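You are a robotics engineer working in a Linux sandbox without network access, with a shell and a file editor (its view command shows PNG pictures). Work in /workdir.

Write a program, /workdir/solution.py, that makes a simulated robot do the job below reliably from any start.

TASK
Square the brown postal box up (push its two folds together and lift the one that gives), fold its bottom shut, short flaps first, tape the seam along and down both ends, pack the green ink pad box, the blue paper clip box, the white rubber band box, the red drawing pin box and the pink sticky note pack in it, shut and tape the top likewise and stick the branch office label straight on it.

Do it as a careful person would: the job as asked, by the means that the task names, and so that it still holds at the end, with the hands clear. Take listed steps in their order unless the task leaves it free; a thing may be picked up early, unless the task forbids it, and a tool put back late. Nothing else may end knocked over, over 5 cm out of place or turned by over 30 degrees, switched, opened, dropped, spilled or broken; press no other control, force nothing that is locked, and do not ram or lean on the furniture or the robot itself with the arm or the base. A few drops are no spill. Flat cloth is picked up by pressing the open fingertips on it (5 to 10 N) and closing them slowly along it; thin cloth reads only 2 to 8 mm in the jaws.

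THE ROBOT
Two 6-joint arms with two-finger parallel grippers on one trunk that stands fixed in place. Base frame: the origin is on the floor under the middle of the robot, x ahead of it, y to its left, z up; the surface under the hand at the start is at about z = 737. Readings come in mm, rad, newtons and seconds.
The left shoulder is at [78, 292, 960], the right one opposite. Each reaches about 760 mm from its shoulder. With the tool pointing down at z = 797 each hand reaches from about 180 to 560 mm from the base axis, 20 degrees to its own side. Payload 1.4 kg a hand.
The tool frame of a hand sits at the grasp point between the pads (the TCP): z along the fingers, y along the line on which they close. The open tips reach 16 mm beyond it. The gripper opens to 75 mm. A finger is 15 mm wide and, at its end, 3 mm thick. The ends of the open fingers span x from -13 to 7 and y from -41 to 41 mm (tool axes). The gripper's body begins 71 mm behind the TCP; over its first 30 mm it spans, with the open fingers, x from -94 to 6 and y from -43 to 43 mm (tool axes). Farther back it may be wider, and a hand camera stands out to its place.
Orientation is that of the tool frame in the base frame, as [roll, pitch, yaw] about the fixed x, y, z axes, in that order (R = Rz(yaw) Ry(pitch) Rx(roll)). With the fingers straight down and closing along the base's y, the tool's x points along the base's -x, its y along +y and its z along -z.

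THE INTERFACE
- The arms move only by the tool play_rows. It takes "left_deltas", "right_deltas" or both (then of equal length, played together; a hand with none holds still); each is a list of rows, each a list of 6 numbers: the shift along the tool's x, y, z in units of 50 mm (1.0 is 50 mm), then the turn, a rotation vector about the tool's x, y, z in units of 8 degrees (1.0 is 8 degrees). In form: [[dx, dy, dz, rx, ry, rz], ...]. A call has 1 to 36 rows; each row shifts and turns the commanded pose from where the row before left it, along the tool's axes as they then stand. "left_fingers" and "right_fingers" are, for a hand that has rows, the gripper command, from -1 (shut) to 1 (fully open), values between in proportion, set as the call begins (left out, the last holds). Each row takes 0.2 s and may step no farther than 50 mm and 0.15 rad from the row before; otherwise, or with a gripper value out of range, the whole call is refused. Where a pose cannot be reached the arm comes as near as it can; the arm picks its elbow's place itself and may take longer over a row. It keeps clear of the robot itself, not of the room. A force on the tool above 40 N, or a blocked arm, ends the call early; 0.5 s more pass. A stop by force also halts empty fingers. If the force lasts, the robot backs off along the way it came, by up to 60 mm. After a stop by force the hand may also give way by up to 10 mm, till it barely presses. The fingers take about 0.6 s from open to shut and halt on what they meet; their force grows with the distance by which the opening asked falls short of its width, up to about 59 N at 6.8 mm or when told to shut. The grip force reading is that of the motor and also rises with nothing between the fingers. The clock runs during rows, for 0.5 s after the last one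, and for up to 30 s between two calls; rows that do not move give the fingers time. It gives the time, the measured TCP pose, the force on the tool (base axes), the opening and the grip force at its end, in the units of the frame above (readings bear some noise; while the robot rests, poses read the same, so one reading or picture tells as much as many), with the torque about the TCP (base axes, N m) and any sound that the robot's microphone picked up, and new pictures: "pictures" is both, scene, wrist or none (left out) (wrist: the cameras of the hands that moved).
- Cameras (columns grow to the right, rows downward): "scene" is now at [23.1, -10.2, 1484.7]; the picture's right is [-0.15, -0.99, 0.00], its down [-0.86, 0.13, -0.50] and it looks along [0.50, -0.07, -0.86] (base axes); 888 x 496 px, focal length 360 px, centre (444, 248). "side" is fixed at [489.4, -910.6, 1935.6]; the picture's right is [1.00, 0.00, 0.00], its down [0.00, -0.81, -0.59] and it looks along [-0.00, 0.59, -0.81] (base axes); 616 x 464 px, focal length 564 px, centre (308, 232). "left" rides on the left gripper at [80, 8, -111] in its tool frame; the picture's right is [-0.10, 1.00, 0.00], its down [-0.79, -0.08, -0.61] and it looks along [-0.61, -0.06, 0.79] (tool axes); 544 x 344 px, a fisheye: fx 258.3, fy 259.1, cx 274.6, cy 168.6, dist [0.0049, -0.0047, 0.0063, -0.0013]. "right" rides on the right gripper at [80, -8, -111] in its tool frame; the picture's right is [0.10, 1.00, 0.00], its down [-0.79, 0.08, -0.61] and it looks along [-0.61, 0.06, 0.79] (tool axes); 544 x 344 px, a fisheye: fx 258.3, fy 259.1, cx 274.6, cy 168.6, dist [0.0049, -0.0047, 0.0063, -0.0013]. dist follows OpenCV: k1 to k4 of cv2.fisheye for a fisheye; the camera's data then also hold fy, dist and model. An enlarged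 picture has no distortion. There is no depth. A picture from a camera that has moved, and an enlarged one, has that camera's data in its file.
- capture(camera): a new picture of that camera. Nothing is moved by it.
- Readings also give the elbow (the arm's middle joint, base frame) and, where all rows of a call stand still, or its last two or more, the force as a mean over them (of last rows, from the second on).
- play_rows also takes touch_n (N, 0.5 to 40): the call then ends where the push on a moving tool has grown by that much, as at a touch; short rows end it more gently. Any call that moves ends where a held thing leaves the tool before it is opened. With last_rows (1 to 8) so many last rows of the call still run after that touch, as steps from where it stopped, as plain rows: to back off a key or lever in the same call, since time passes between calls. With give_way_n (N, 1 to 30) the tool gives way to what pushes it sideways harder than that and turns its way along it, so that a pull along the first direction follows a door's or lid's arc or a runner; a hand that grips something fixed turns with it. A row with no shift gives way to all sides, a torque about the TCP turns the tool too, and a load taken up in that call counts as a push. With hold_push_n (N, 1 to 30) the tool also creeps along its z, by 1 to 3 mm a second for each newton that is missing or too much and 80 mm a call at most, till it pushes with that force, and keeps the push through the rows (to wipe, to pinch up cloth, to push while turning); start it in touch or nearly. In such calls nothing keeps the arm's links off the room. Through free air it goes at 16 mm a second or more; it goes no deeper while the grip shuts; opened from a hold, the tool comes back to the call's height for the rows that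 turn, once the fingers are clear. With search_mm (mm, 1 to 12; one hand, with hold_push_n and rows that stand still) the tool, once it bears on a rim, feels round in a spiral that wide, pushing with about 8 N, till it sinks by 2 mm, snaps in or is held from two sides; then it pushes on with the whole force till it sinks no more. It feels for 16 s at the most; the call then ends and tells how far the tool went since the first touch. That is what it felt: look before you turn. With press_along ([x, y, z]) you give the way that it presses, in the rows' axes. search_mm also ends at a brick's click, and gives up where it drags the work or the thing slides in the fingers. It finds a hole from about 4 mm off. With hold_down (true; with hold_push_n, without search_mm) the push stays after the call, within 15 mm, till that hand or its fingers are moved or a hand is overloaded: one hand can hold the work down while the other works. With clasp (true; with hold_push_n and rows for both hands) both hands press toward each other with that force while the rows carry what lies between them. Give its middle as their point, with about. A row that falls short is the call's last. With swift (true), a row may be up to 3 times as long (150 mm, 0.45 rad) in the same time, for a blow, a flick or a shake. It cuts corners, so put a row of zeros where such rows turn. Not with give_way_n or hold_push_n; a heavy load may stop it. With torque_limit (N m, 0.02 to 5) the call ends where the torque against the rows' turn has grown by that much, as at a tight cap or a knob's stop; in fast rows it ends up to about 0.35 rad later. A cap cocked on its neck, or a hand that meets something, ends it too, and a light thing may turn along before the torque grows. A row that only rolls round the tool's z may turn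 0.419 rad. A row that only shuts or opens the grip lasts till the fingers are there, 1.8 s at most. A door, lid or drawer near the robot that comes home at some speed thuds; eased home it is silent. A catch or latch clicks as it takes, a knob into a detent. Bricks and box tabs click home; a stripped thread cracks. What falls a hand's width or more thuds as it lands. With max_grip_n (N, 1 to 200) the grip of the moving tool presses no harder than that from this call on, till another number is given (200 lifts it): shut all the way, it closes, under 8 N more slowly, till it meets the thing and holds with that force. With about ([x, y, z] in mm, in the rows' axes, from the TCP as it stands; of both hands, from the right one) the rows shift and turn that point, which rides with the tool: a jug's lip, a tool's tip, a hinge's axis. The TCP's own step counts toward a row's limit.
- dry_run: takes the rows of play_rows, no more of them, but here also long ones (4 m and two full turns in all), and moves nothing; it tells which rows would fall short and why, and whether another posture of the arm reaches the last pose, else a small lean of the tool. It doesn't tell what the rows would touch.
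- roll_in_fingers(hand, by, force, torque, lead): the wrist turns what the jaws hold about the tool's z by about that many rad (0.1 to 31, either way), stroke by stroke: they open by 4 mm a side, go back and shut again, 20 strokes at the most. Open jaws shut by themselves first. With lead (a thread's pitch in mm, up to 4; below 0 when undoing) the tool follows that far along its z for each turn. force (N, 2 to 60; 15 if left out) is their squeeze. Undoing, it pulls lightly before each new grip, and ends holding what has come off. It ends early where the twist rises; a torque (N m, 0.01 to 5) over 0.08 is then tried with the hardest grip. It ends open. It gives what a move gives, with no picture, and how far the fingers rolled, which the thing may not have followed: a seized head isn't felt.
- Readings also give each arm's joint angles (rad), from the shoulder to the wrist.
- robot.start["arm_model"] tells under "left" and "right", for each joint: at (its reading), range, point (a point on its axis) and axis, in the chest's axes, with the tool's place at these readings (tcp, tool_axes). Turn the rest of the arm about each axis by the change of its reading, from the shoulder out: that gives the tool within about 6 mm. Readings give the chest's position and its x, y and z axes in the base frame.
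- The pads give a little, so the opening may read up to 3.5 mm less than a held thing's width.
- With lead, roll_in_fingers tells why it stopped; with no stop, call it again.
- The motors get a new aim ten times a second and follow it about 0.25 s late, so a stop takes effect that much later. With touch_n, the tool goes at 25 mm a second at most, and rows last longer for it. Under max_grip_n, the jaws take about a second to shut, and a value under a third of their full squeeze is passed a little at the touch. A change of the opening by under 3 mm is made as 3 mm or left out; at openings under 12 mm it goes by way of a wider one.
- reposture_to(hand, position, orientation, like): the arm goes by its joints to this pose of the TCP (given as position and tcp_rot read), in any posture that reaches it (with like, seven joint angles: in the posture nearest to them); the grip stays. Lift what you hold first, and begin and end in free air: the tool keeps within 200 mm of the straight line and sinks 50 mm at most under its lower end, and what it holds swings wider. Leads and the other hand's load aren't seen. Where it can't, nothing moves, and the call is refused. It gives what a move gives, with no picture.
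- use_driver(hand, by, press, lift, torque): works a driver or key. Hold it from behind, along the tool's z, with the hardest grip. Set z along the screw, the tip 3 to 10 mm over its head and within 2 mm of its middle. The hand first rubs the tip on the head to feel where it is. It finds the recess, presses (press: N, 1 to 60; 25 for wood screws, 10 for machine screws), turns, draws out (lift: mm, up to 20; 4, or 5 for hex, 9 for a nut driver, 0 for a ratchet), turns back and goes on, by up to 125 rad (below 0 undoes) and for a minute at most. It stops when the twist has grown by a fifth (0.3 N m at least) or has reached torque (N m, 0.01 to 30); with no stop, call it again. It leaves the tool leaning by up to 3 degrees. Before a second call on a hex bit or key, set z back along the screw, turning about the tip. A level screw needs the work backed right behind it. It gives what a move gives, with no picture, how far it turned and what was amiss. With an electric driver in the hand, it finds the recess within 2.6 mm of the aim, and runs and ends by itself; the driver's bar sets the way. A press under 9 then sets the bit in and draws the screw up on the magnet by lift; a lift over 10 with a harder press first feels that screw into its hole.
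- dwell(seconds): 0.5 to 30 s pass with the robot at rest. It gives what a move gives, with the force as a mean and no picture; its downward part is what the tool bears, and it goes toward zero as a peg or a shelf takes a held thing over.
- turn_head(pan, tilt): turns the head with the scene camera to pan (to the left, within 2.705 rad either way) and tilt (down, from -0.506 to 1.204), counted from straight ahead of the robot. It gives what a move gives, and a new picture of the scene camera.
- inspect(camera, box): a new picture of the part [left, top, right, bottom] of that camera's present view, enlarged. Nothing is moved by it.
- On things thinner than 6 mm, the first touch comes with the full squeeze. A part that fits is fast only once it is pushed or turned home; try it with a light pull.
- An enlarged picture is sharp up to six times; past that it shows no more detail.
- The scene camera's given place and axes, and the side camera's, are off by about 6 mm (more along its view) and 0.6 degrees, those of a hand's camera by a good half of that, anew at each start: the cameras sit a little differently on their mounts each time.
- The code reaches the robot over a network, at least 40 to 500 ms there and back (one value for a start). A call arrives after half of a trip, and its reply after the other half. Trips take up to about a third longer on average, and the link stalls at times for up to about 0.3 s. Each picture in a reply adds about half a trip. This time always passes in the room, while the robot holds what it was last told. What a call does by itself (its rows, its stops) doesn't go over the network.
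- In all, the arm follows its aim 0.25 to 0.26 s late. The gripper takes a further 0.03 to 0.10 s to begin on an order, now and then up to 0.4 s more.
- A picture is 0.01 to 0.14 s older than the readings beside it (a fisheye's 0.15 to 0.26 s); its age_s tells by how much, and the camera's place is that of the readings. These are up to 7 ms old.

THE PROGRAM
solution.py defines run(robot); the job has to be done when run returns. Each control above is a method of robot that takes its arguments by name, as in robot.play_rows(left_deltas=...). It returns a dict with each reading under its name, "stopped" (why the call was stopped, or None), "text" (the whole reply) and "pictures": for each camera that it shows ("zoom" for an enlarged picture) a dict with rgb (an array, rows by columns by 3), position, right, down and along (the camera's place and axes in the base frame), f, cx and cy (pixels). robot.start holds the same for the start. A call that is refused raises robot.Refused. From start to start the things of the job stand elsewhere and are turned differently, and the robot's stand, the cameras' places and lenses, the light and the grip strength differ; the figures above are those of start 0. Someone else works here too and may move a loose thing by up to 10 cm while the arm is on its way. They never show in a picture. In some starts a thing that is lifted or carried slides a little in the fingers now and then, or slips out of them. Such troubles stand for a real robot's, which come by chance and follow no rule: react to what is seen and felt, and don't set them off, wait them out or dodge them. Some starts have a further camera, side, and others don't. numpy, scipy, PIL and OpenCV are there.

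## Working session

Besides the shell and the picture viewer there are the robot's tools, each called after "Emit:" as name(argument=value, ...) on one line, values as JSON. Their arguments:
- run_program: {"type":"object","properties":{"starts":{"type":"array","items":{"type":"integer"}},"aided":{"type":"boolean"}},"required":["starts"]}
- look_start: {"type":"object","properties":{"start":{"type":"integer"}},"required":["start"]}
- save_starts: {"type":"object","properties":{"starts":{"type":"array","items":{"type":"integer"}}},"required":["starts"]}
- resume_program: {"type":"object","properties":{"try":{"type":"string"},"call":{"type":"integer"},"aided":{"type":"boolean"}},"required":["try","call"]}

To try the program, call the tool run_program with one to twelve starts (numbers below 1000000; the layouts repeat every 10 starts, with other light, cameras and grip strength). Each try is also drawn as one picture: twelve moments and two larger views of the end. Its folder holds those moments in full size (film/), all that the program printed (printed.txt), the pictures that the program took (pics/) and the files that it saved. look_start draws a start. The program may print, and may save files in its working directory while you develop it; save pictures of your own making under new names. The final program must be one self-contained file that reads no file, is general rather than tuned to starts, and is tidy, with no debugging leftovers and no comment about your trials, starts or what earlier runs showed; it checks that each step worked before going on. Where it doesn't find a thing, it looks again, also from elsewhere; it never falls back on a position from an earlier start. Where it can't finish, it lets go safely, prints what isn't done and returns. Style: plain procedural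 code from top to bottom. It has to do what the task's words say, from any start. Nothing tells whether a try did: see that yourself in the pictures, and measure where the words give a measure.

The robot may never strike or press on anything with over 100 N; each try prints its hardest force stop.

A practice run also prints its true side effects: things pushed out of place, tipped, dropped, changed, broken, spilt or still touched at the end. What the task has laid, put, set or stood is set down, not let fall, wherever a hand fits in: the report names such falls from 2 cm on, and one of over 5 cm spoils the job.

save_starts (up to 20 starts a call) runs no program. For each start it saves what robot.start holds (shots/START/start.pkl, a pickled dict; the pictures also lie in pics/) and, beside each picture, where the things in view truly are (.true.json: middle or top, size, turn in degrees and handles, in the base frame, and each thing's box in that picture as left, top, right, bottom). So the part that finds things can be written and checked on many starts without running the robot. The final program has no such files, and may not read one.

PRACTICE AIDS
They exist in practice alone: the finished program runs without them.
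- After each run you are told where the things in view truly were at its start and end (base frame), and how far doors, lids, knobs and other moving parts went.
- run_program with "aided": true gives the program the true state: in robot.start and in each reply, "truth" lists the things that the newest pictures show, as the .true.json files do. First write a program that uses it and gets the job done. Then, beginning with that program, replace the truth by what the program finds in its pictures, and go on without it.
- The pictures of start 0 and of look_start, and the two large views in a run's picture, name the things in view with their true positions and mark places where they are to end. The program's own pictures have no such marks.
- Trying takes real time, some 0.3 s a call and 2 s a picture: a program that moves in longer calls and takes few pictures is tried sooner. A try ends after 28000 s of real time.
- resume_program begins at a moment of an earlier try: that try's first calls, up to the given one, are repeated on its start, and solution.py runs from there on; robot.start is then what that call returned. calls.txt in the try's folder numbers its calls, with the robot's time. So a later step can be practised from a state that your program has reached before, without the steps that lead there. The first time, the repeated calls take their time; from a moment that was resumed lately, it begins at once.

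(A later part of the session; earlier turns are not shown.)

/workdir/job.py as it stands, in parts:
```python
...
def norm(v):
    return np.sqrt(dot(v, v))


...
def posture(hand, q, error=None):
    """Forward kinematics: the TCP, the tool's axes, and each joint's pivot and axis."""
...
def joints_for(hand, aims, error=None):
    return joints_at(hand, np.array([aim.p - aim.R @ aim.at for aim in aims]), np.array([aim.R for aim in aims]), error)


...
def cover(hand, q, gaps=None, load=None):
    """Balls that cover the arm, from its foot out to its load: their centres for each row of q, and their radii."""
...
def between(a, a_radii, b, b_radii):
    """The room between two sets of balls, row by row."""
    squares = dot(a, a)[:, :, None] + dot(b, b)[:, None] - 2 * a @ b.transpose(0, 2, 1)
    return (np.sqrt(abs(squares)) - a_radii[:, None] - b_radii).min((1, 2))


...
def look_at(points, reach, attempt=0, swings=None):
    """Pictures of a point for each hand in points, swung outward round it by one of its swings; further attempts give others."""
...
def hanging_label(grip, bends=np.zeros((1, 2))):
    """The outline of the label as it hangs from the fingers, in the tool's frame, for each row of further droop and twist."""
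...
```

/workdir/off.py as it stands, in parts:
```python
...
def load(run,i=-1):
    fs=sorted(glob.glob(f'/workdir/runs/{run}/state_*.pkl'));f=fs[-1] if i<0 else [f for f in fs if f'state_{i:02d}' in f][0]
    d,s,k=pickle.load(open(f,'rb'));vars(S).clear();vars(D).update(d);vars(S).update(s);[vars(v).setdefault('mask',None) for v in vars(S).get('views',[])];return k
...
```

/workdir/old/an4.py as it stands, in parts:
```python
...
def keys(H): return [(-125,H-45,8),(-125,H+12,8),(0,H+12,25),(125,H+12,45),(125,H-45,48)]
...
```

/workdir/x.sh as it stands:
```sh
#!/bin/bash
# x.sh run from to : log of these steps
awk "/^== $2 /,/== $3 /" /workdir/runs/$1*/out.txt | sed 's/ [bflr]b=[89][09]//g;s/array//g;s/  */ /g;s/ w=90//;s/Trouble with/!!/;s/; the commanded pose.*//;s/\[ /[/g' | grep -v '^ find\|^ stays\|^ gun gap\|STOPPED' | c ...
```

```bash
cd /workdir && cat > t.py <<'EOF'
from off import *
load('115_start133',24)
way=S.labelling['right'];grip=S.seats[-1][2]
S.arm['right'].load=Load(LABEL, grip, 0, NIL, np.c_[hanging_label(grip)[0, 2:-2], [15] * 6]);S.arm['right'].aim=way[0];S.arm['right'].gap=0
tool=S.seats[-1][1];outline=hanging_label(grip)[0]
blank = tool.p + (0.8 * outline[2:-2] + 0.2 * outline.mean(0)) @ tool.R.T
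got={}
job.look_from=lambda g,pace=1:got.update(g)
job.look_at({'left':blank.mean(0)},220)
ql=joints_for('left',[got['left']])[0];qr=joints_for('right',[way[0]])[0]
print(ql,qr)
(a,ra),(b,rb)=cover('left',ql),cover('right',qr)
d=norm(a[0][:,None]-b[0][None])-ra[:,None]-rb
for k in np.argsort(d.ravel())[:8]:
    i,j=np.unravel_index(k,d.shape);print(i,j,d[i,j].round(),a[0][i],b[0][j],ra[i],rb[j])
for h,q in (('left',ql),('right',qr)):
    p=posture(h,q[0]);print(p.pivots,p.p,p.R[:,2])
EOF
python3 t.py; grep -l "other arm" runs/1[01]*/out.txt | while read f; do echo $f $(grep -c "other arm" $f); done
```

```text
[[ 33.4  31.3  63.1  61.1  98.2 -42.5]] [[ 58.4  52.9  67.6  15.  146.6 -40.8]]
35 14 38.0 [ 474.2   81.8 1012.2] [411.2 105.1 982.3] 9.0 27.0
37 14 38.0 [ 462.5   81.8 1033.4] [411.2 105.1 982.3] 11.0 27.0
33 37 41.0 [483.5  85.  994. ] [453.4  90.5 946.3] 4.5 11.0
33 38 42.0 [483.5  85.  994. ] [456.9 110.  949.2] 4.5 11.0
25 14 44.0 [ 481.2   84.1 1015.3] [411.2 105.1 982.3] 9.0 27.0
23 37 44.0 [487.   86.1 995.6] [453.4  90.5 946.3] 4.5 11.0
33 14 44.0 [483.5  85.  994. ] [411.2 105.1 982.3] 4.5 27.0
23 38 45.0 [487.   86.1 995.6] [456.9 110.  949.2] 4.5 11.0
[[  56.8  300.7  961.1]
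 [  73.5  289.7  961.3]
 [ 185.1  214.1 1188.3]
 [ 392.2   76.9 1231.8]
 [ 418.6   60.  1164.8]
 [ 418.6   60.  1164.8]] [ 480.7   84.  1006.2] [ 0.4 -0.1 -0.9]
[[  61.  -301.   959.4]
 [  71.5 -284.   959.6]
 [ 179.5 -104.8 1120.6]
 [ 307.   101.  1050. ]
 [ 334.9  145.2  997.7]
 [ 334.9  145.2  997.7]] [480.   84.4 928.1] [ 0.9 -0.1 -0.4]
runs/105_start103/out.txt 3
runs/106_start24/out.txt 2
runs/110_start128/out.txt 2
runs/115_start133/out.txt 10
```

```bash
cd /workdir && for r in 105_start103 106_start24 110_start128; do echo $r; grep -B1 -A3 "other arm" runs/$r/out.txt | sed 's/hand out of reach, approached as far as the arm can//' | cut -c1-150; done; cat runs/100_*/exp.txt; python3 - <<'EOF'
import pickle,glob
d=pickle.load(open(glob.glob('/workdir/shots/*/start.pkl')[0],'rb'))
print(d['arm_model']['right'].keys() if hasattr(d['arm_model']['right'],'keys') else d['arm_model']['right'], d['arm_model'].keys())
EOF
```

```text
105_start103
   stays [-3.1 -1.4  2.7 -0.5] q 0.53
510 TEXT ['left : row 12 (row 12: the arm would meet the other arm; short by 7.0 mm and 0.017 rad)']
512 TEXT ['left : row 1 (row 1: the arm would meet the other arm; short by 16.0 mm and 0.07 rad)']
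514 TEXT ['left : row 1 (row 1: the arm would meet the other arm; short by 15.0 mm and 0.052 rad)']
Trouble with sticking the label on: an arm did not follow its aim.
515   in stick_label lay_label look_at look_from travel play
516 trouble [-0.9  4.1  0.2] yaw+0.1 w=89 fb=90 lb=89 bt=90 ft=90 lt=90 rt=90 | 
106_start24
700
left hand would fall short: row 2 (row 2: the arm would meet the other arm; short by 36.0 mm and 0.087 rad; another posture of the arm reaches the las
right hand would fall short: row 2 (row 2: the arm would meet the other arm; short by 56.0 mm and 0.122 rad; another posture of the arm reache
every row is in reach
every row is in reach
every row is in reach
110_start128
408 near [-5.7  0.7  0.3] yaw+5.7 w=90 bb=90 lb=89 bt=87 ft=23 lt=121 rt=89 | l[ -5  15 -10]F[-1  1 -4] r[-3  3  2]F[  1   0 -11] 
409 TEXT ['left : row 3 (row 3: the arm would meet the other arm; short by 15.0 mm and 0.052 rad)']
Trouble with folding the near top flap: an arm did not follow its aim.
410   in fold_near_flap shut_near_flap draw_back move play
411 trouble [-5.9  1.   0.3] yaw+6.0 w=90 bb=90 lb=89 bt=89 ft=23 lt=116 rt=89 | r[-5  4  0]F[  1   0 -11] 
413 TEXT ['right : row 6 (row 6: the arm would meet the other arm; short by 6.0 mm and 0.0 rad)']
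Trouble with letting go: an arm did not follow its aim.
   box [449 -78  -5  90  24  13  84  86] moved [-6  4  6] q 0.31  418    true [-0.5 -0.7  0.5] yaw+0.2 w=90 bb=90 lb=89 bt=51 ft=12 lt=87 rt=86
   box [450 -77  -5  90  24  13  84  86] moved [1 2 0] q 0.18  420    true [-0.8 -2.6  0.5] yaw+0.1 w=90 lb=89 rb=89 bt=51 ft=12 lt=87 rt=86
from dev import *
def probe():
    rng=np.random.default_rng(1);out=[];sol=solids_of([(-36,0,400,850,0,850),(-10,0,90,90,0,1500)],np.zeros(4))
    for h in HANDS: S.arm[h].error=NO_ERROR;take_over(h)
    p=posture('left',vec(-40,0,90,30,90,0));travel({'left':Aim(p.p,p.R,at=NIL)})
    a=S.arm['right'].sent;t0=time.time()
    while len(out)<500 and time.time()-t0<900:
        q=rng.uniform([0,-10,60,-80,20,-110],[100,80,168,80,160,110],(200,6));c,r=cover('right',q,[75])
        d=np.array([(distance(s,c)-r)[:,4:].min(1) for s in sol]);k=len(out)%4==0
        ok=(d[int(k)]>-12)&(d[int(k)]<28)&(d[1-int(k)]>45)&(between(c[:,:10],r[:10],c[:,14:],r[14:])>45)
        if not ok.any(): continue
        q=q[ok][0];P=posture('right',q);row=np.r_[(P.p-a.p)@a.R/50,turn_vector(a.R.T@P.R)/8]
        try: t=S.robot.r.dry_run(right_deltas=[row.tolist()])['text']
        except S.robot.Refused as e: t='REF'+str(e)
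        out.append((q,int(k),t))
    pickle.dump(out,open('probe.pkl','wb'));print(len(out))
    for o in out[:5]: print(o[2][:400])
def setup(steps): return [('probe',probe)]
dict_keys(['at', 'range', 'point', 'axis', 'slides', 'tcp', 'tool_axes']) dict_keys(['left', 'right'])
```

```bash
cd /workdir && cat runs/106_start24/exp.txt; ls runs/106_start24
```

```text
from dev import *
def probe():
    rng=np.random.default_rng(1);out=[]
    for h in HANDS: S.arm[h].error=NO_ERROR;take_over(h)
    travel({h:Aim(p.p,p.R,at=NIL) for h in HANDS for p in [posture(h,vec(0,5,90,30,90,0))]})
    t0=time.time()
    while len(out)<700 and time.time()-t0<600:
        q={h:rng.uniform([10,-20,50,-50,35,-100],[75,45,140,80,145,100],(100,6)) for h in HANDS};c={h:cover(h,q[h],[75]) for h in HANDS}
        d=between(*c['left'],*c['right']);ok=(d>0)&(d<55)
        for h in HANDS: ok&=room_round(c[h][0][:,4:],('card',),c[h][1][4:])>30
        if not ok.any(): continue
        q={h:q[h][ok][0] for h in HANDS};rows={}
        for h in HANDS:
            a=S.arm[h].sent;rows[h+'_deltas']=[]
            for qq in (q[h]-vec(20,0,0,0,0,0),q[h]):
                P=posture(h,qq);rows[h+'_deltas'].append(np.r_[(P.p-a.p)@a.R/50,turn_vector(a.R.T@P.R)/8].tolist());a=P
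        try: t=S.robot.r.dry_run(**rows)['text']
        except S.robot.Refused as e: t='REF'+str(e)
        out.append((q,t))
    pickle.dump(out,open('probe.pkl','wb'));print(len(out))
    for o in out[:4]: print(o[1][:300])
def setup(steps): return [('probe',probe)]
calls.txt
exp.txt
film
film.png
job.txt
out.txt
pics
printed.txt
probe.pkl
solution.py
state_01_1_t3.3.pkl
```

```bash
cd /workdir && cat > t.py <<'EOF'
from off import *
from scipy.optimize import differential_evolution as de
load('106_start24',1)
o=pickle.load(open('runs/106_start24/probe.pkl','rb'))
keep=[];y=[]
for q,t in o:
    if 'every row' in t: keep.append(q);y.append(0)
    elif 'other arm' in t and 'row 1' not in t: keep.append(q);y.append(1)
y=np.array(y);Q={h:np.array([q[h] for q in keep]) for h in HANDS};print(len(y),y.mean())
c={h:cover(h,Q[h],[75]) for h in HANDS}
pad=[(a,r+np.where(r>35,20,7.5)) for a,r in c.values()];d=between(*pad[0],*pad[1])
for t in range(-30,41,10): m=(d>=t)&(d<t+10);print(t,m.sum(),y[m].mean().round(2) if m.any() else '')
P={h:posture(h,Q[h]) for h in HANDS}
s=np.linspace(0,1,9)[:,None]
def caps(h,v,kind):
    p=P[h];V=p.pivots;T=lambda x,z:p.p+p.R@vec(x,0,z)
    segs=[(V[:,1],V[:,2],v[0]),(V[:,2],V[:,3],v[1])]
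    if kind==0: segs+=[(V[:,3],V[:,4],v[2]),(T(v[4],v[5]),T(v[6],v[7]),v[3])]
    if kind==1: segs+=[(V[:,3],T(v[4],v[5]),v[2]),(T(v[4],v[5]),T(v[6],v[7]),v[3])]
    if kind==2: segs=[segs[0],(V[:,2],V[:,4],v[1]),(V[:,4],T(v[4],v[5]),v[2]),(T(v[4],v[5]),T(v[6],v[7]),v[3])]
    segs+=[(T(0,-50),T(0,10),v[8]),(T(80,-111),T(80,-112),v[9])]
    return np.concatenate([a[:,None]*(1-s)+b[:,None]*s for a,b,r in segs],1),np.repeat([r for a,b,r in segs],9)
for kind in (0,1,2):
    def dist(v): return between(*caps('left',v,kind),*caps('right',v,kind))
    def loss(v): return np.minimum(np.logaddexp(0,dist(v)*(2*y-1)/3),4).mean()
    r=de(loss,[(20,80)]*4+[(-70,10),(-200,-60),(-60,10),(-100,20),(-20,60),(-30,50)],popsize=5,maxiter=45,seed=0,polish=False)
    print(kind,r.x,round(r.fun,3),((dist(r.x)<0)!=y).mean())
EOF
time python3 t.py
```

```text
677 0.2673559822747415
-30 64 0.67
-20 95 0.47
-10 129 0.33
0 116 0.19
10 124 0.12
20 110 0.05
30 25 0.0
40 0 
0 [  75.1   56.5   62.6   57.7  -66.1 -156.3  -13.   -59.6   -4.1    5.4] 0.578 0.19202363367799113
1 [  69.6   59.    58.4   53.8  -68.4 -144.6   -7.8  -56.6    2.4   16.3] 0.575 0.1964549483013294
2 [  59.4   67.6   73.5   51.6  -22.5 -137.3   -7.4  -62.3   -1.8  -11. ] 0.591 0.1861152141802068
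real	1m13.502s
user	1m0.376s
sys	0m13.278s
```

```bash
cd /workdir && cat src/60_square.py; for r in 136 137 139; do ./x.sh 115_start$r 1 2 200; done
```

```text
# ---------------------------------------------------------------- squaring the box up

def approach(plan_for, leeway=RIGID):
    """Take the hands to where a plan for the box begins, following the box if it has been moved meanwhile."""
    expected = np.inf
    for _ in range(4):
        look_at_box(leeway)
        paths, confirmed = feasible(plan_for()).paths, norm(S.box.place - expected) < 6
        views, expected = look_from(starts(paths)), S.box.place
        stays = fit_box(views + [close_up("scene", S.solids["box"][0].centre, 240)], RIGID) and norm(S.box.place - expected) < 14
        if stays or confirmed:
            note_box(place=expected)
            return paths
    raise Failed("the postal box does not stay in its place")


def fold_tool(hand, lean, tilt):
    """Fingers leaning away from the robot and tilted toward the box, so that one corner of their tips leads."""
    return turn(Y, -lean) @ turn(X, SIDE[hand] * tilt) @ pointing(0, 90, SIDE[hand] * 15)


def shearing(hand, lean, rest, angle, shift):
    """A hand's aim on its fold, in the lying box's frame, with the walls taken from their rest to this angle and the box shifted."""
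    along, onward = sin(angle) * Z - cos(angle) * Y, cos(angle) * Z + sin(angle) * Y
    force = onward * np.interp(angle, (rest, rest + 18, 112, 135), (0, 4.2, 4.2, 8))
    force -= along * np.interp(angle, (12, 35, 50, 80, 98, 112), (S.squeeze, 14, 11, 8, 11, 13))
    force *= np.clip((angle - rest + 5) / min(angle, 50), 0.35, 1)
    if hand == "left":
        lift = np.clip((angle - 65) / 15, 0, 1)  # the fingertip would stick if it slid on the table
        point, tilt, force = vec(0, 110, 9 * lift), 30, -force * Y - 2 * (1 - lift) * Z
    else:
        point, tilt = -110 * Y + 150 * along, np.interp(angle, (10, 90), (17, 42))
    return Aim(point + vec(-20, 0, 3.5) + shift, fold_tool(hand, lean, tilt), force, vec(7, SIDE[hand] * 3.5, 16), 0)


def plan_squaring(box):
    """The box is first nudged away from the tape gun; once its walls stand, it slides into the middle of its space."""
    rest = max(box.angles[0], 2)
    angles = [rest, rest + 8, rest + 18, *np.linspace(max(35, rest + 20), 80, 4), 98, 112, 122, 131]
    nudge = np.clip(50 - room_round(spot_on(box.place, vec(20, -110 - 150 * cos(rest), 20)[None]), ("box",)), 0, 15) * Y

    def leaning(hand, lean, slide):
        aims = [shearing(hand, lean, rest, angle, slide if angle > 90 else nudge) for angle in angles if hand == "right" or angle < 100]
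        hover = shifted(aims[0], vec(0, 5, 40)) if hand == "left" else shifted(aims[0], vec(0, -11, 40) - nudge)._replace(R=fold_tool(hand, lean, 6))
        plan = rate(paths_on(box.place, {hand: [hover] + aims}), ("box", "table", GUN.name))
        grazing = rate(plan.paths, ("box", "table")).ease + 6  # a finger may graze the heavy gun
        elbow = joints_for(hand, plan.paths[hand][1:5])[0][:, 2].min()  # a stretched arm misjudges its force
        return plan._replace(ease=min(plan.ease, grazing, (elbow - 70) / 3))

    def slid(slide):
        return both(lambda hand: easiest((leaning(hand, lean, slide) for lean in (15, 22, 28, 34, 40)), enough=4))
    return easiest(map(slid, (vec(0, -75, 0), vec(0, -100, 0), vec(-20, -120, 0))), enough=4)


def span():
    """How far apart the two hands' working points truly are."""
    return norm(feel("left").p - feel("right").p)


def feel_table(hovers):
    """Touch the table under hovering hands. Returns by how much each hand finds it higher than it was seen."""
    floors = {hand: shifted(aim, (S.table + 7 * abs(aim.R[2, 1]) - aim.p[2]) * Z) for hand, aim in hovers.items()}
    move({hand: [shifted(aim, 16 * Z)] for hand, aim in floors.items()}, mm=12)
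    settle(*floors)
    move({hand: [aim, pushing(aim, -4 * Z)] for hand, aim in floors.items()}, mm=6, rest=2)
    rise = {hand: feel(hand).p[2] - aim.p[2] for hand, aim in floors.items()}
    print("   rise", np.array(list(rise.values())))  # DEV
    if abs(rise["left"]) > 7:
        move({hand: [aim] for hand, aim in hovers.items()})
        raise Failed("the table is not where it was seen")
    return {hand: np.clip(rise.get(hand, rise["left"]), rise["left"] - 2.5, rise["left"] + 1.5) for hand in HANDS}


def bear_on_folds(paths):
    """Set the left fingertip at its fold, and push the box against it with the right one. Tells whether that stayed on the card's edge."""
    hover, left, right = paths["right"][0], paths["left"][1], paths["right"][1]
    move({"left": [shifted(left, 2 * Z), pushing(left, -3 * Z)], "right": [shifted(hover, (right.p - hover.p - 2) * Z)]}, mm=8)
    settle("right")
    move({"right": [shifted(right, -2 * Z), shifted(right, NIL)]}, mm=4)
    settle("right", within=0.6)
    before = feel("right").p - right.p  # DEV
    move({hand: [pushing(aims[1], aims[1].force * vec(share, share, 1)) for share in (0.1, 0.2, 0.35)] for hand, aims in paths.items()})
    print("   offset span %.1f" % span(), before, feel("right").p - right.p, feel("left").p - left.p)  # DEV
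    return abs(span() - norm(left.p - right.p)) < 10


def folds_give(paths):
    """Push the folds together and lift the right one. The walls rise only if the fingertip bears right in its crease."""
    note_box(angles=35 * WALLS)
    move(part(paths, 1, 5), mm=8)
    diagonal = feel("right").p - feel("left").p
    height, wall = diagonal[2], np.hypot(norm(diagonal[:2]) - 220, diagonal[2])
    print("   height %.1f span %.1f" % (height, wall), feel("right").p - S.arm["right"].aim.p, feel("right").force)  # DEV
    if height > 55 and abs(wall - 148) < height**2 / 1000 + 1:
        return True
    move({hand: aims[3:1:-1] for hand, aims in paths.items()}, mm=12)
    return False


def fold_past_square(paths):
    """The card springs back, so the walls are taken well past square before they are let go."""
    left, right = paths["left"][-1], paths["right"]
    trace("35")  # DEV
    move(part(paths, 5, 8), mm=14)
    move(part(paths, 8, 9), mm=14)
    trace("98")  # DEV
    note_box(place=S.box.place + np.r_[(left.p - paths["left"][1].p)[:2], 0, 0], angles=90 * WALLS)
    move({"left": [shifted(left, turn(Z, S.box.place[3]) @ vec(0, y, z)) for y, z in ((10, 5), (70, 55), (130, 95))]}, rest=0)
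    trace("alone")  # DEV
    move({"right": right[9:]}, mm=14, rest=2)
    trace("over")  # DEV
    easing = zip(right[:6:-1], (3, 0, 3, 15, 40), (6, 4, 2, 0, 0))
    move({"right": [pushing(shifted(aim, rise * Z), -press * Z) for aim, rise, press in easing]}, mm=12)


def stands_open():
    """See how far the walls of the lying box have stayed up, if they may have been raised at all."""
    if S.box.angles[0] > 6:
        note_box(angles=60 * WALLS)
        look_at_box(58 * WALLS)
    return S.box.angles[0] > 65


def square_up():
    offset = -0.5  # of the right fingertip over the crease
    for _ in range(7):
        if stands_open():
            return
        bring_box(S.box.place[3], plan_squaring, enough=1)
        paths = approach(lambda: plan_squaring(S.box), min(S.box.angles[0] - 2, 5) * WALLS)
        rise = feel_table(starts(paths) if S.box.angles[0] < 6 else {"left": paths["left"][0]})
        S.table += (rise["left"] + rise["right"]) / 2
        rise["right"] += offset
        paths = {hand: [aim._replace(p=aim.p + rise[hand] * Z) for aim in aims] for hand, aims in paths.items()}
        borne = bear_on_folds(paths)
        if borne and folds_give(paths):
            fold_past_square(paths)
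        else:
            move({hand: [shifted(aims[1], NIL), aims[0]] for hand, aims in paths.items()}, mm=12)
            offset, S.squeeze = (offset + 1.2, min(S.squeeze + 1.5, 23)) if borne else (offset - 1.5, S.squeeze)
    raise Failed("the flat box did not open")
== 1 square_up call 14 t 45.2
 box [449 31 3 2 0 0 0 0] moved [0 -1 0] q 0.18 16 true [4.1 -2.6 1.7] yaw-0.2 w=2
 box [448 31 3 2 0 0 0 0] moved [-1 0 0] q 0.18 18 true [4.7 -2.2 1.7] yaw+0.2 w=2
 rise [0.3 -0.7]
 offset span 364.4 [-0. -0.5 0.1] [-2.5 9.9 3. ] [-2.6 4.3 -0.2]
 height 88.2 span 147.9 [-2. 6.1 2.8] [-0.9 13. -4.4]
32 35 [5.9 7.9 2. ] yaw-1.5 w=36 | l[-1 2 -1]F[1 -14 -2] r[-2 6 3]F[-1 13 -4] 
35 98 [5.5 -56.2 3. ] yaw+0.8 w=92 | l[-8 20 -9]F[1 -9 -5] r[2 7 7]F[0 1 -11] 
37 alone [5.5 26.6 1.9] yaw+0.8 w=91 | r[2 7 7]F[0 1 -12] 
!! squaring the box up: stopped in row 8 (right hand): the force on the tool passed its limit at 40 N (the readings are from after the stop)
39 in square_up fold_past_square move play
40 trouble [2.3 -9.5 1.6] yaw-0.9 w=135 | 
 box [452 -62 2 86 0 0 0 0] moved [-2 -11 -2] q 0.25 44 true [3.8 -0.3 2. ] yaw+0.1 w=85
== 2 stand_up call 43 t 121.9
== 1 square_up call 14 t 52.5
 box [460 16 -15 2 0 0 0 0] moved [1 -1 0] q 0.21 16 true [0.6 -1.9 1.5] yaw-0.2 w=2
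 box [459 16 -16 2 0 0 0 0] moved [-1 -1 0] q 0.20 18 true [1.7 -1. 1.5] yaw+0.2 w=2
 rise [0.4 4.1]
 offset span 314.2 [2.2 -0.6 2.3] [11.6 27. 12.8] [-15.6 -23.9 4.4]
 box [458 5 -13 2 0 0 0 0] moved [-2 -12 2] q 0.20 34 true [0.1 -1.4 0.3] yaw-0.3 w=2
 box [457 5 -13 2 0 0 0 0] moved [-2 0 0] q 0.20 36 true [1.8 -1.2 0.3] yaw-0.1 w=2
 rise [-0.7 -0.8]
 offset span 364.9 [1.2 -0.2 -1. ] [-2. 4.9 -0.6] [-1.8 -0.2 -0.2]
 height 69.9 span 157.7 [-7.2 -18.4 -15.2] [0. 14.6 2.1]
 box [461 20 -15 2 0 0 0 0] moved [2 15 -2] q 0.22 55 true [0.6 -1.6 1.1] yaw-0.3 w=2
 box [459 19 -15 2 0 0 0 0] moved [-1 0 0] q 0.20 57 true [1.7 -0.9 1.1] yaw-0.1 w=2
 rise [-0.4 0.1]
 offset span 366.6 [1.4 -0.5 1.2] [0.2 8. 1.5] [-2.5 5.2 0.1]
 height 103.5 span 149.2 [12.7 16.3 16.8] [2.1 10.5 -5.1]
73 35 [8.8 17.6 1.5] yaw-1.4 w=44 | l[-2 4 -1]F[-4 -14 -2] r[13 16 17]F[2 11 -5] 
76 98 [7.9 -66.9 2.6] yaw-1.6 w=95 | l[-2 12 -8]F[0 -6 -2] r[6 6 7]F[-2 -1 -10] 
78 alone [7.8 24.1 1.1] yaw-1.6 w=95 | r[6 6 7]F[-2 -1 -10] 
!! squaring the box up: stopped in row 8 (right hand): the force on the tool passed its limit at 40 N (the readings are from after the stop)
80 in square_up fold_past_square move play
81 trouble [2.8 -13.4 1.2] yaw-1.4 w=135 | 
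 box [435 -81 -17 87 0 0 0 0] moved [-2 -14 -2] q 0.24 85 true [0.5 -0.5 1.3] yaw-0.1 w=87
== 2 stand_up call 84 t 220.5
== 1 square_up call 14 t 47.1
 box [491 -47 -4 2 0 0 0 0] moved [1 -1 0] q 0.17 16 true [-5.1 3.8 4.1] yaw+0.6 w=2
 box [487 -49 -4 2 0 0 0 0] moved [-4 -2 0] q 0.21 18 true [-1.1 6.1 4. ] yaw+0.8 w=2
 rise [1.1 -0.9]
 offset span 367.6 [-0.2 -0.6 -0.5] [-1. 7.7 1.2] [-3.7 5.5 -0.6]
!! squaring the box up: stopped in row 12 (left hand): the force on the tool passed its limit at 40 N (the readings are from after the stop)
33 in square_up folds_give move play
34 trouble [2.1 27.3 9.3] yaw-3.5 TILT3 w=10 | 
 box [499 -25 -14 3 0 0 0 0] moved [8 22 -10] q 0.21 38 true [-13.7 2. 8.2] yaw+1.2 TILT5 w=2
 ease 4
 ease 4
 box [497 -24 -15 3 0 0 0 0] moved [-2 1 0] q 0.20 40 true [-3.5 3.7 4. ] yaw+1.0 w=2
 rise [0.5 -1. ]
 offset span 363.5 [-0.9 -0.1 -3.5] [0.1 5.2 -3.3] [-1.6 -0.8 -0.4]
 height 85.0 span 146.7 [3.8 0.9 -0.3] [2.3 13.3 -4.2]
56 35 [-4.4 4.8 4.1] yaw+0.9 w=35 | l[-1 -1 -1]F[-4 -13 -1] r[4 1 0]F[2 13 -4] 
59 98 [-7.5 -63.8 5.3] yaw+3.4 w=97 | l[-8 9 -8]F[0 -5 -1] r[5 8 6]F[-2 0 -12] 
61 alone [-7.5 12.4 3.8] yaw+3.4 w=97 | r[5 8 6]F[-2 0 -12] 
63 over [-7.8 -20.3 3.9] yaw+2.2 w=135 | r[-6 -11 2]F[2 4 -22] 
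 box [478 -101 -13 80 0 0 0 0] moved [-2 -3 2] q 0.19 66 true [-5.7 -5. 3.9] yaw+0.1 w=83
== 2 stand_up call 65 t 163.7
```

```bash
cd /workdir && grep -n "Trouble" runs/115_start139/out.txt | cut -c1-120; ./x.sh 115_start139 8 9 250; ./x.sh 115_start139 21 22 250
```

```text
10:Trouble with squaring the box up: stopped in row 12 (left hand): the force on the tool passed its limit at 40 N (the 
71:   leg [-20.  24. -39.] rrsnapTrouble with taping the bottom: the tape gun's roller has left its way.
75:Trouble with letting go: stopped in row 1 (right hand): the force on the tool passed its limit at 40 N (the readings 
134:Trouble with packing thing 5 of 5: the green ink pad box has been moved.
== 8 tape_seam call 158 t 423.1
 box [495 -125 52 88 51 40 88 89] moved [0 -1 0] q 0.30 176 true [2.5 7.3 3.8] yaw+1.1 w=89 bb=39 fb=51 lb=87 rb=86
 line up [-2.3 -1. 0.9 -0. ] seat [0.3 2.4 2.6 -0.2] q 0.13
191 held [1.3 6.4 3.7] yaw+0.9 w=89 | l[-7 5 -2]F[1 -1 -23] roller 2 -138 9 lean 8 tilt 91 gap 21.8
 leg [2. -6. -9.] r leg [1. 7. -9.] leg [5. 2. -2.] rrr195 half [1.1 6.4 3.7] yaw+0.8 w=89 | l[-8 5 -2]F[1 -1 -23] r[1 5 -2]F[-2 -1 -7] roller 2 19 12 lean 5 tilt 92 gap 21.8
 leg [-20. 24. -39.] rrsnap!! taping the bottom: the tape gun's roller has left its way.
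199 in tape_seam lay_strip roll_along
200 trouble [1.1 6.5 3.8] yaw+0.9 w=89 | l[-1 -2 5]F[0 0 -20] r[-31 -1 -39]F[-2 -3 -2] roller -18 129 -26 lean 27 tilt 86 gap 22.0
!! letting go: stopped in row 1 (right hand): the force on the tool passed its limit at 40 N (the readings are from after the stop)
 box [497 -125 52 88 59 41 88 89] moved [1 1 0] q 0.26 212 true [2.8 6.8 3.7] yaw+0.8 w=89
 line up [-4. -2.7 0.9 -0.4] seat [0.9 3.4 2.5 0.5] q 0.13
226 held [-0.8 6.9 3.7] yaw+0.7 w=89 | l[-9 13 -3]F[2 -3 -25] roller 3 -141 15 lean 8 tilt 91 gap 21.8
 leg [-1. -5. -13.] r leg [-1. 5. -10.] leg [2. -2. -1.] rrr230 half [-1.5 6.9 3.7] yaw+0.8 w=89 | l[-10 12 -3]F[3 -3 -25] r[3 0 -1]F[-1 0 -6] roller -1 12 13 lean 6 tilt 92 gap 21.8
 leg [2. -0. 1.] rr leg [-1. -1. -3.] r leg [-2. -1. -4.] snap237 taped [5.8 6.2 3.7] yaw+0.9 w=89 bt=4 | l[-1 -2 4]F[1 -1 -21] roller -10 187 -38 lean 24 tilt 91 gap 22.0
 box [497 -125 52 90 87 85 90 90] moved [1 0 0] q 0.28 247 true [2.5 7. 3.8] yaw+1.1 w=89
 tape [0 0 1] 1.0 1.3 tape [0 0 1] 1.0 1.3 tape [0 1 0] 1.0 1.5== 9 overturn call 248 t 676.5
== 21 tape_seam call 478 t 1236.4
 line up [-1.4 -0. 0.9 0.3] seat [0.7 2.2 2.2 1.2] q 0.16
494 held [2.9 7. 3.9] yaw+1.0 w=89 bt=90 ft=88 lt=90 | l[-2 5 -1]F[1 -1 -23] roller 1 -144 14 lean 8 tilt 91 gap 21.8
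 leg [-2. -5. -14.] rsnapr leg [-1. 3. -12.] leg [4. -3. -0.] rrr498 half [2.9 7.2 3.9] yaw+0.9 w=89 bt=90 ft=89 lt=90 | l[-2 5 -2]F[1 -1 -23] r[5 1 0]F[-2 -1 -6] roller 3 11 13 lean 6 tilt 93 gap 21.8
 leg [2. -0. 1.] rrr leg [-1. -1. -5.] rsnapr leg [2. 1. -6.] snap505 taped [2.9 7. 3.9] yaw+0.9 w=89 bt=90 ft=89 lt=90 rt=90 | l[-5 -5 5]F[0 1 -21] roller -0 187 -40 lean 24 tilt 92 gap 22.0
 box [519 -54 52 90 87 84 90 90] moved [0 1 0] q 0.28 515 true [2.2 6.7 3.9] yaw+1.0 w=89 bt=90 ft=89 lt=90 rt=90
 tape [0 0 1] 1.0 1.3 tape [0 1 0] 1.0 1.1== 22 put_gun_home call 516 t 1356.8
```

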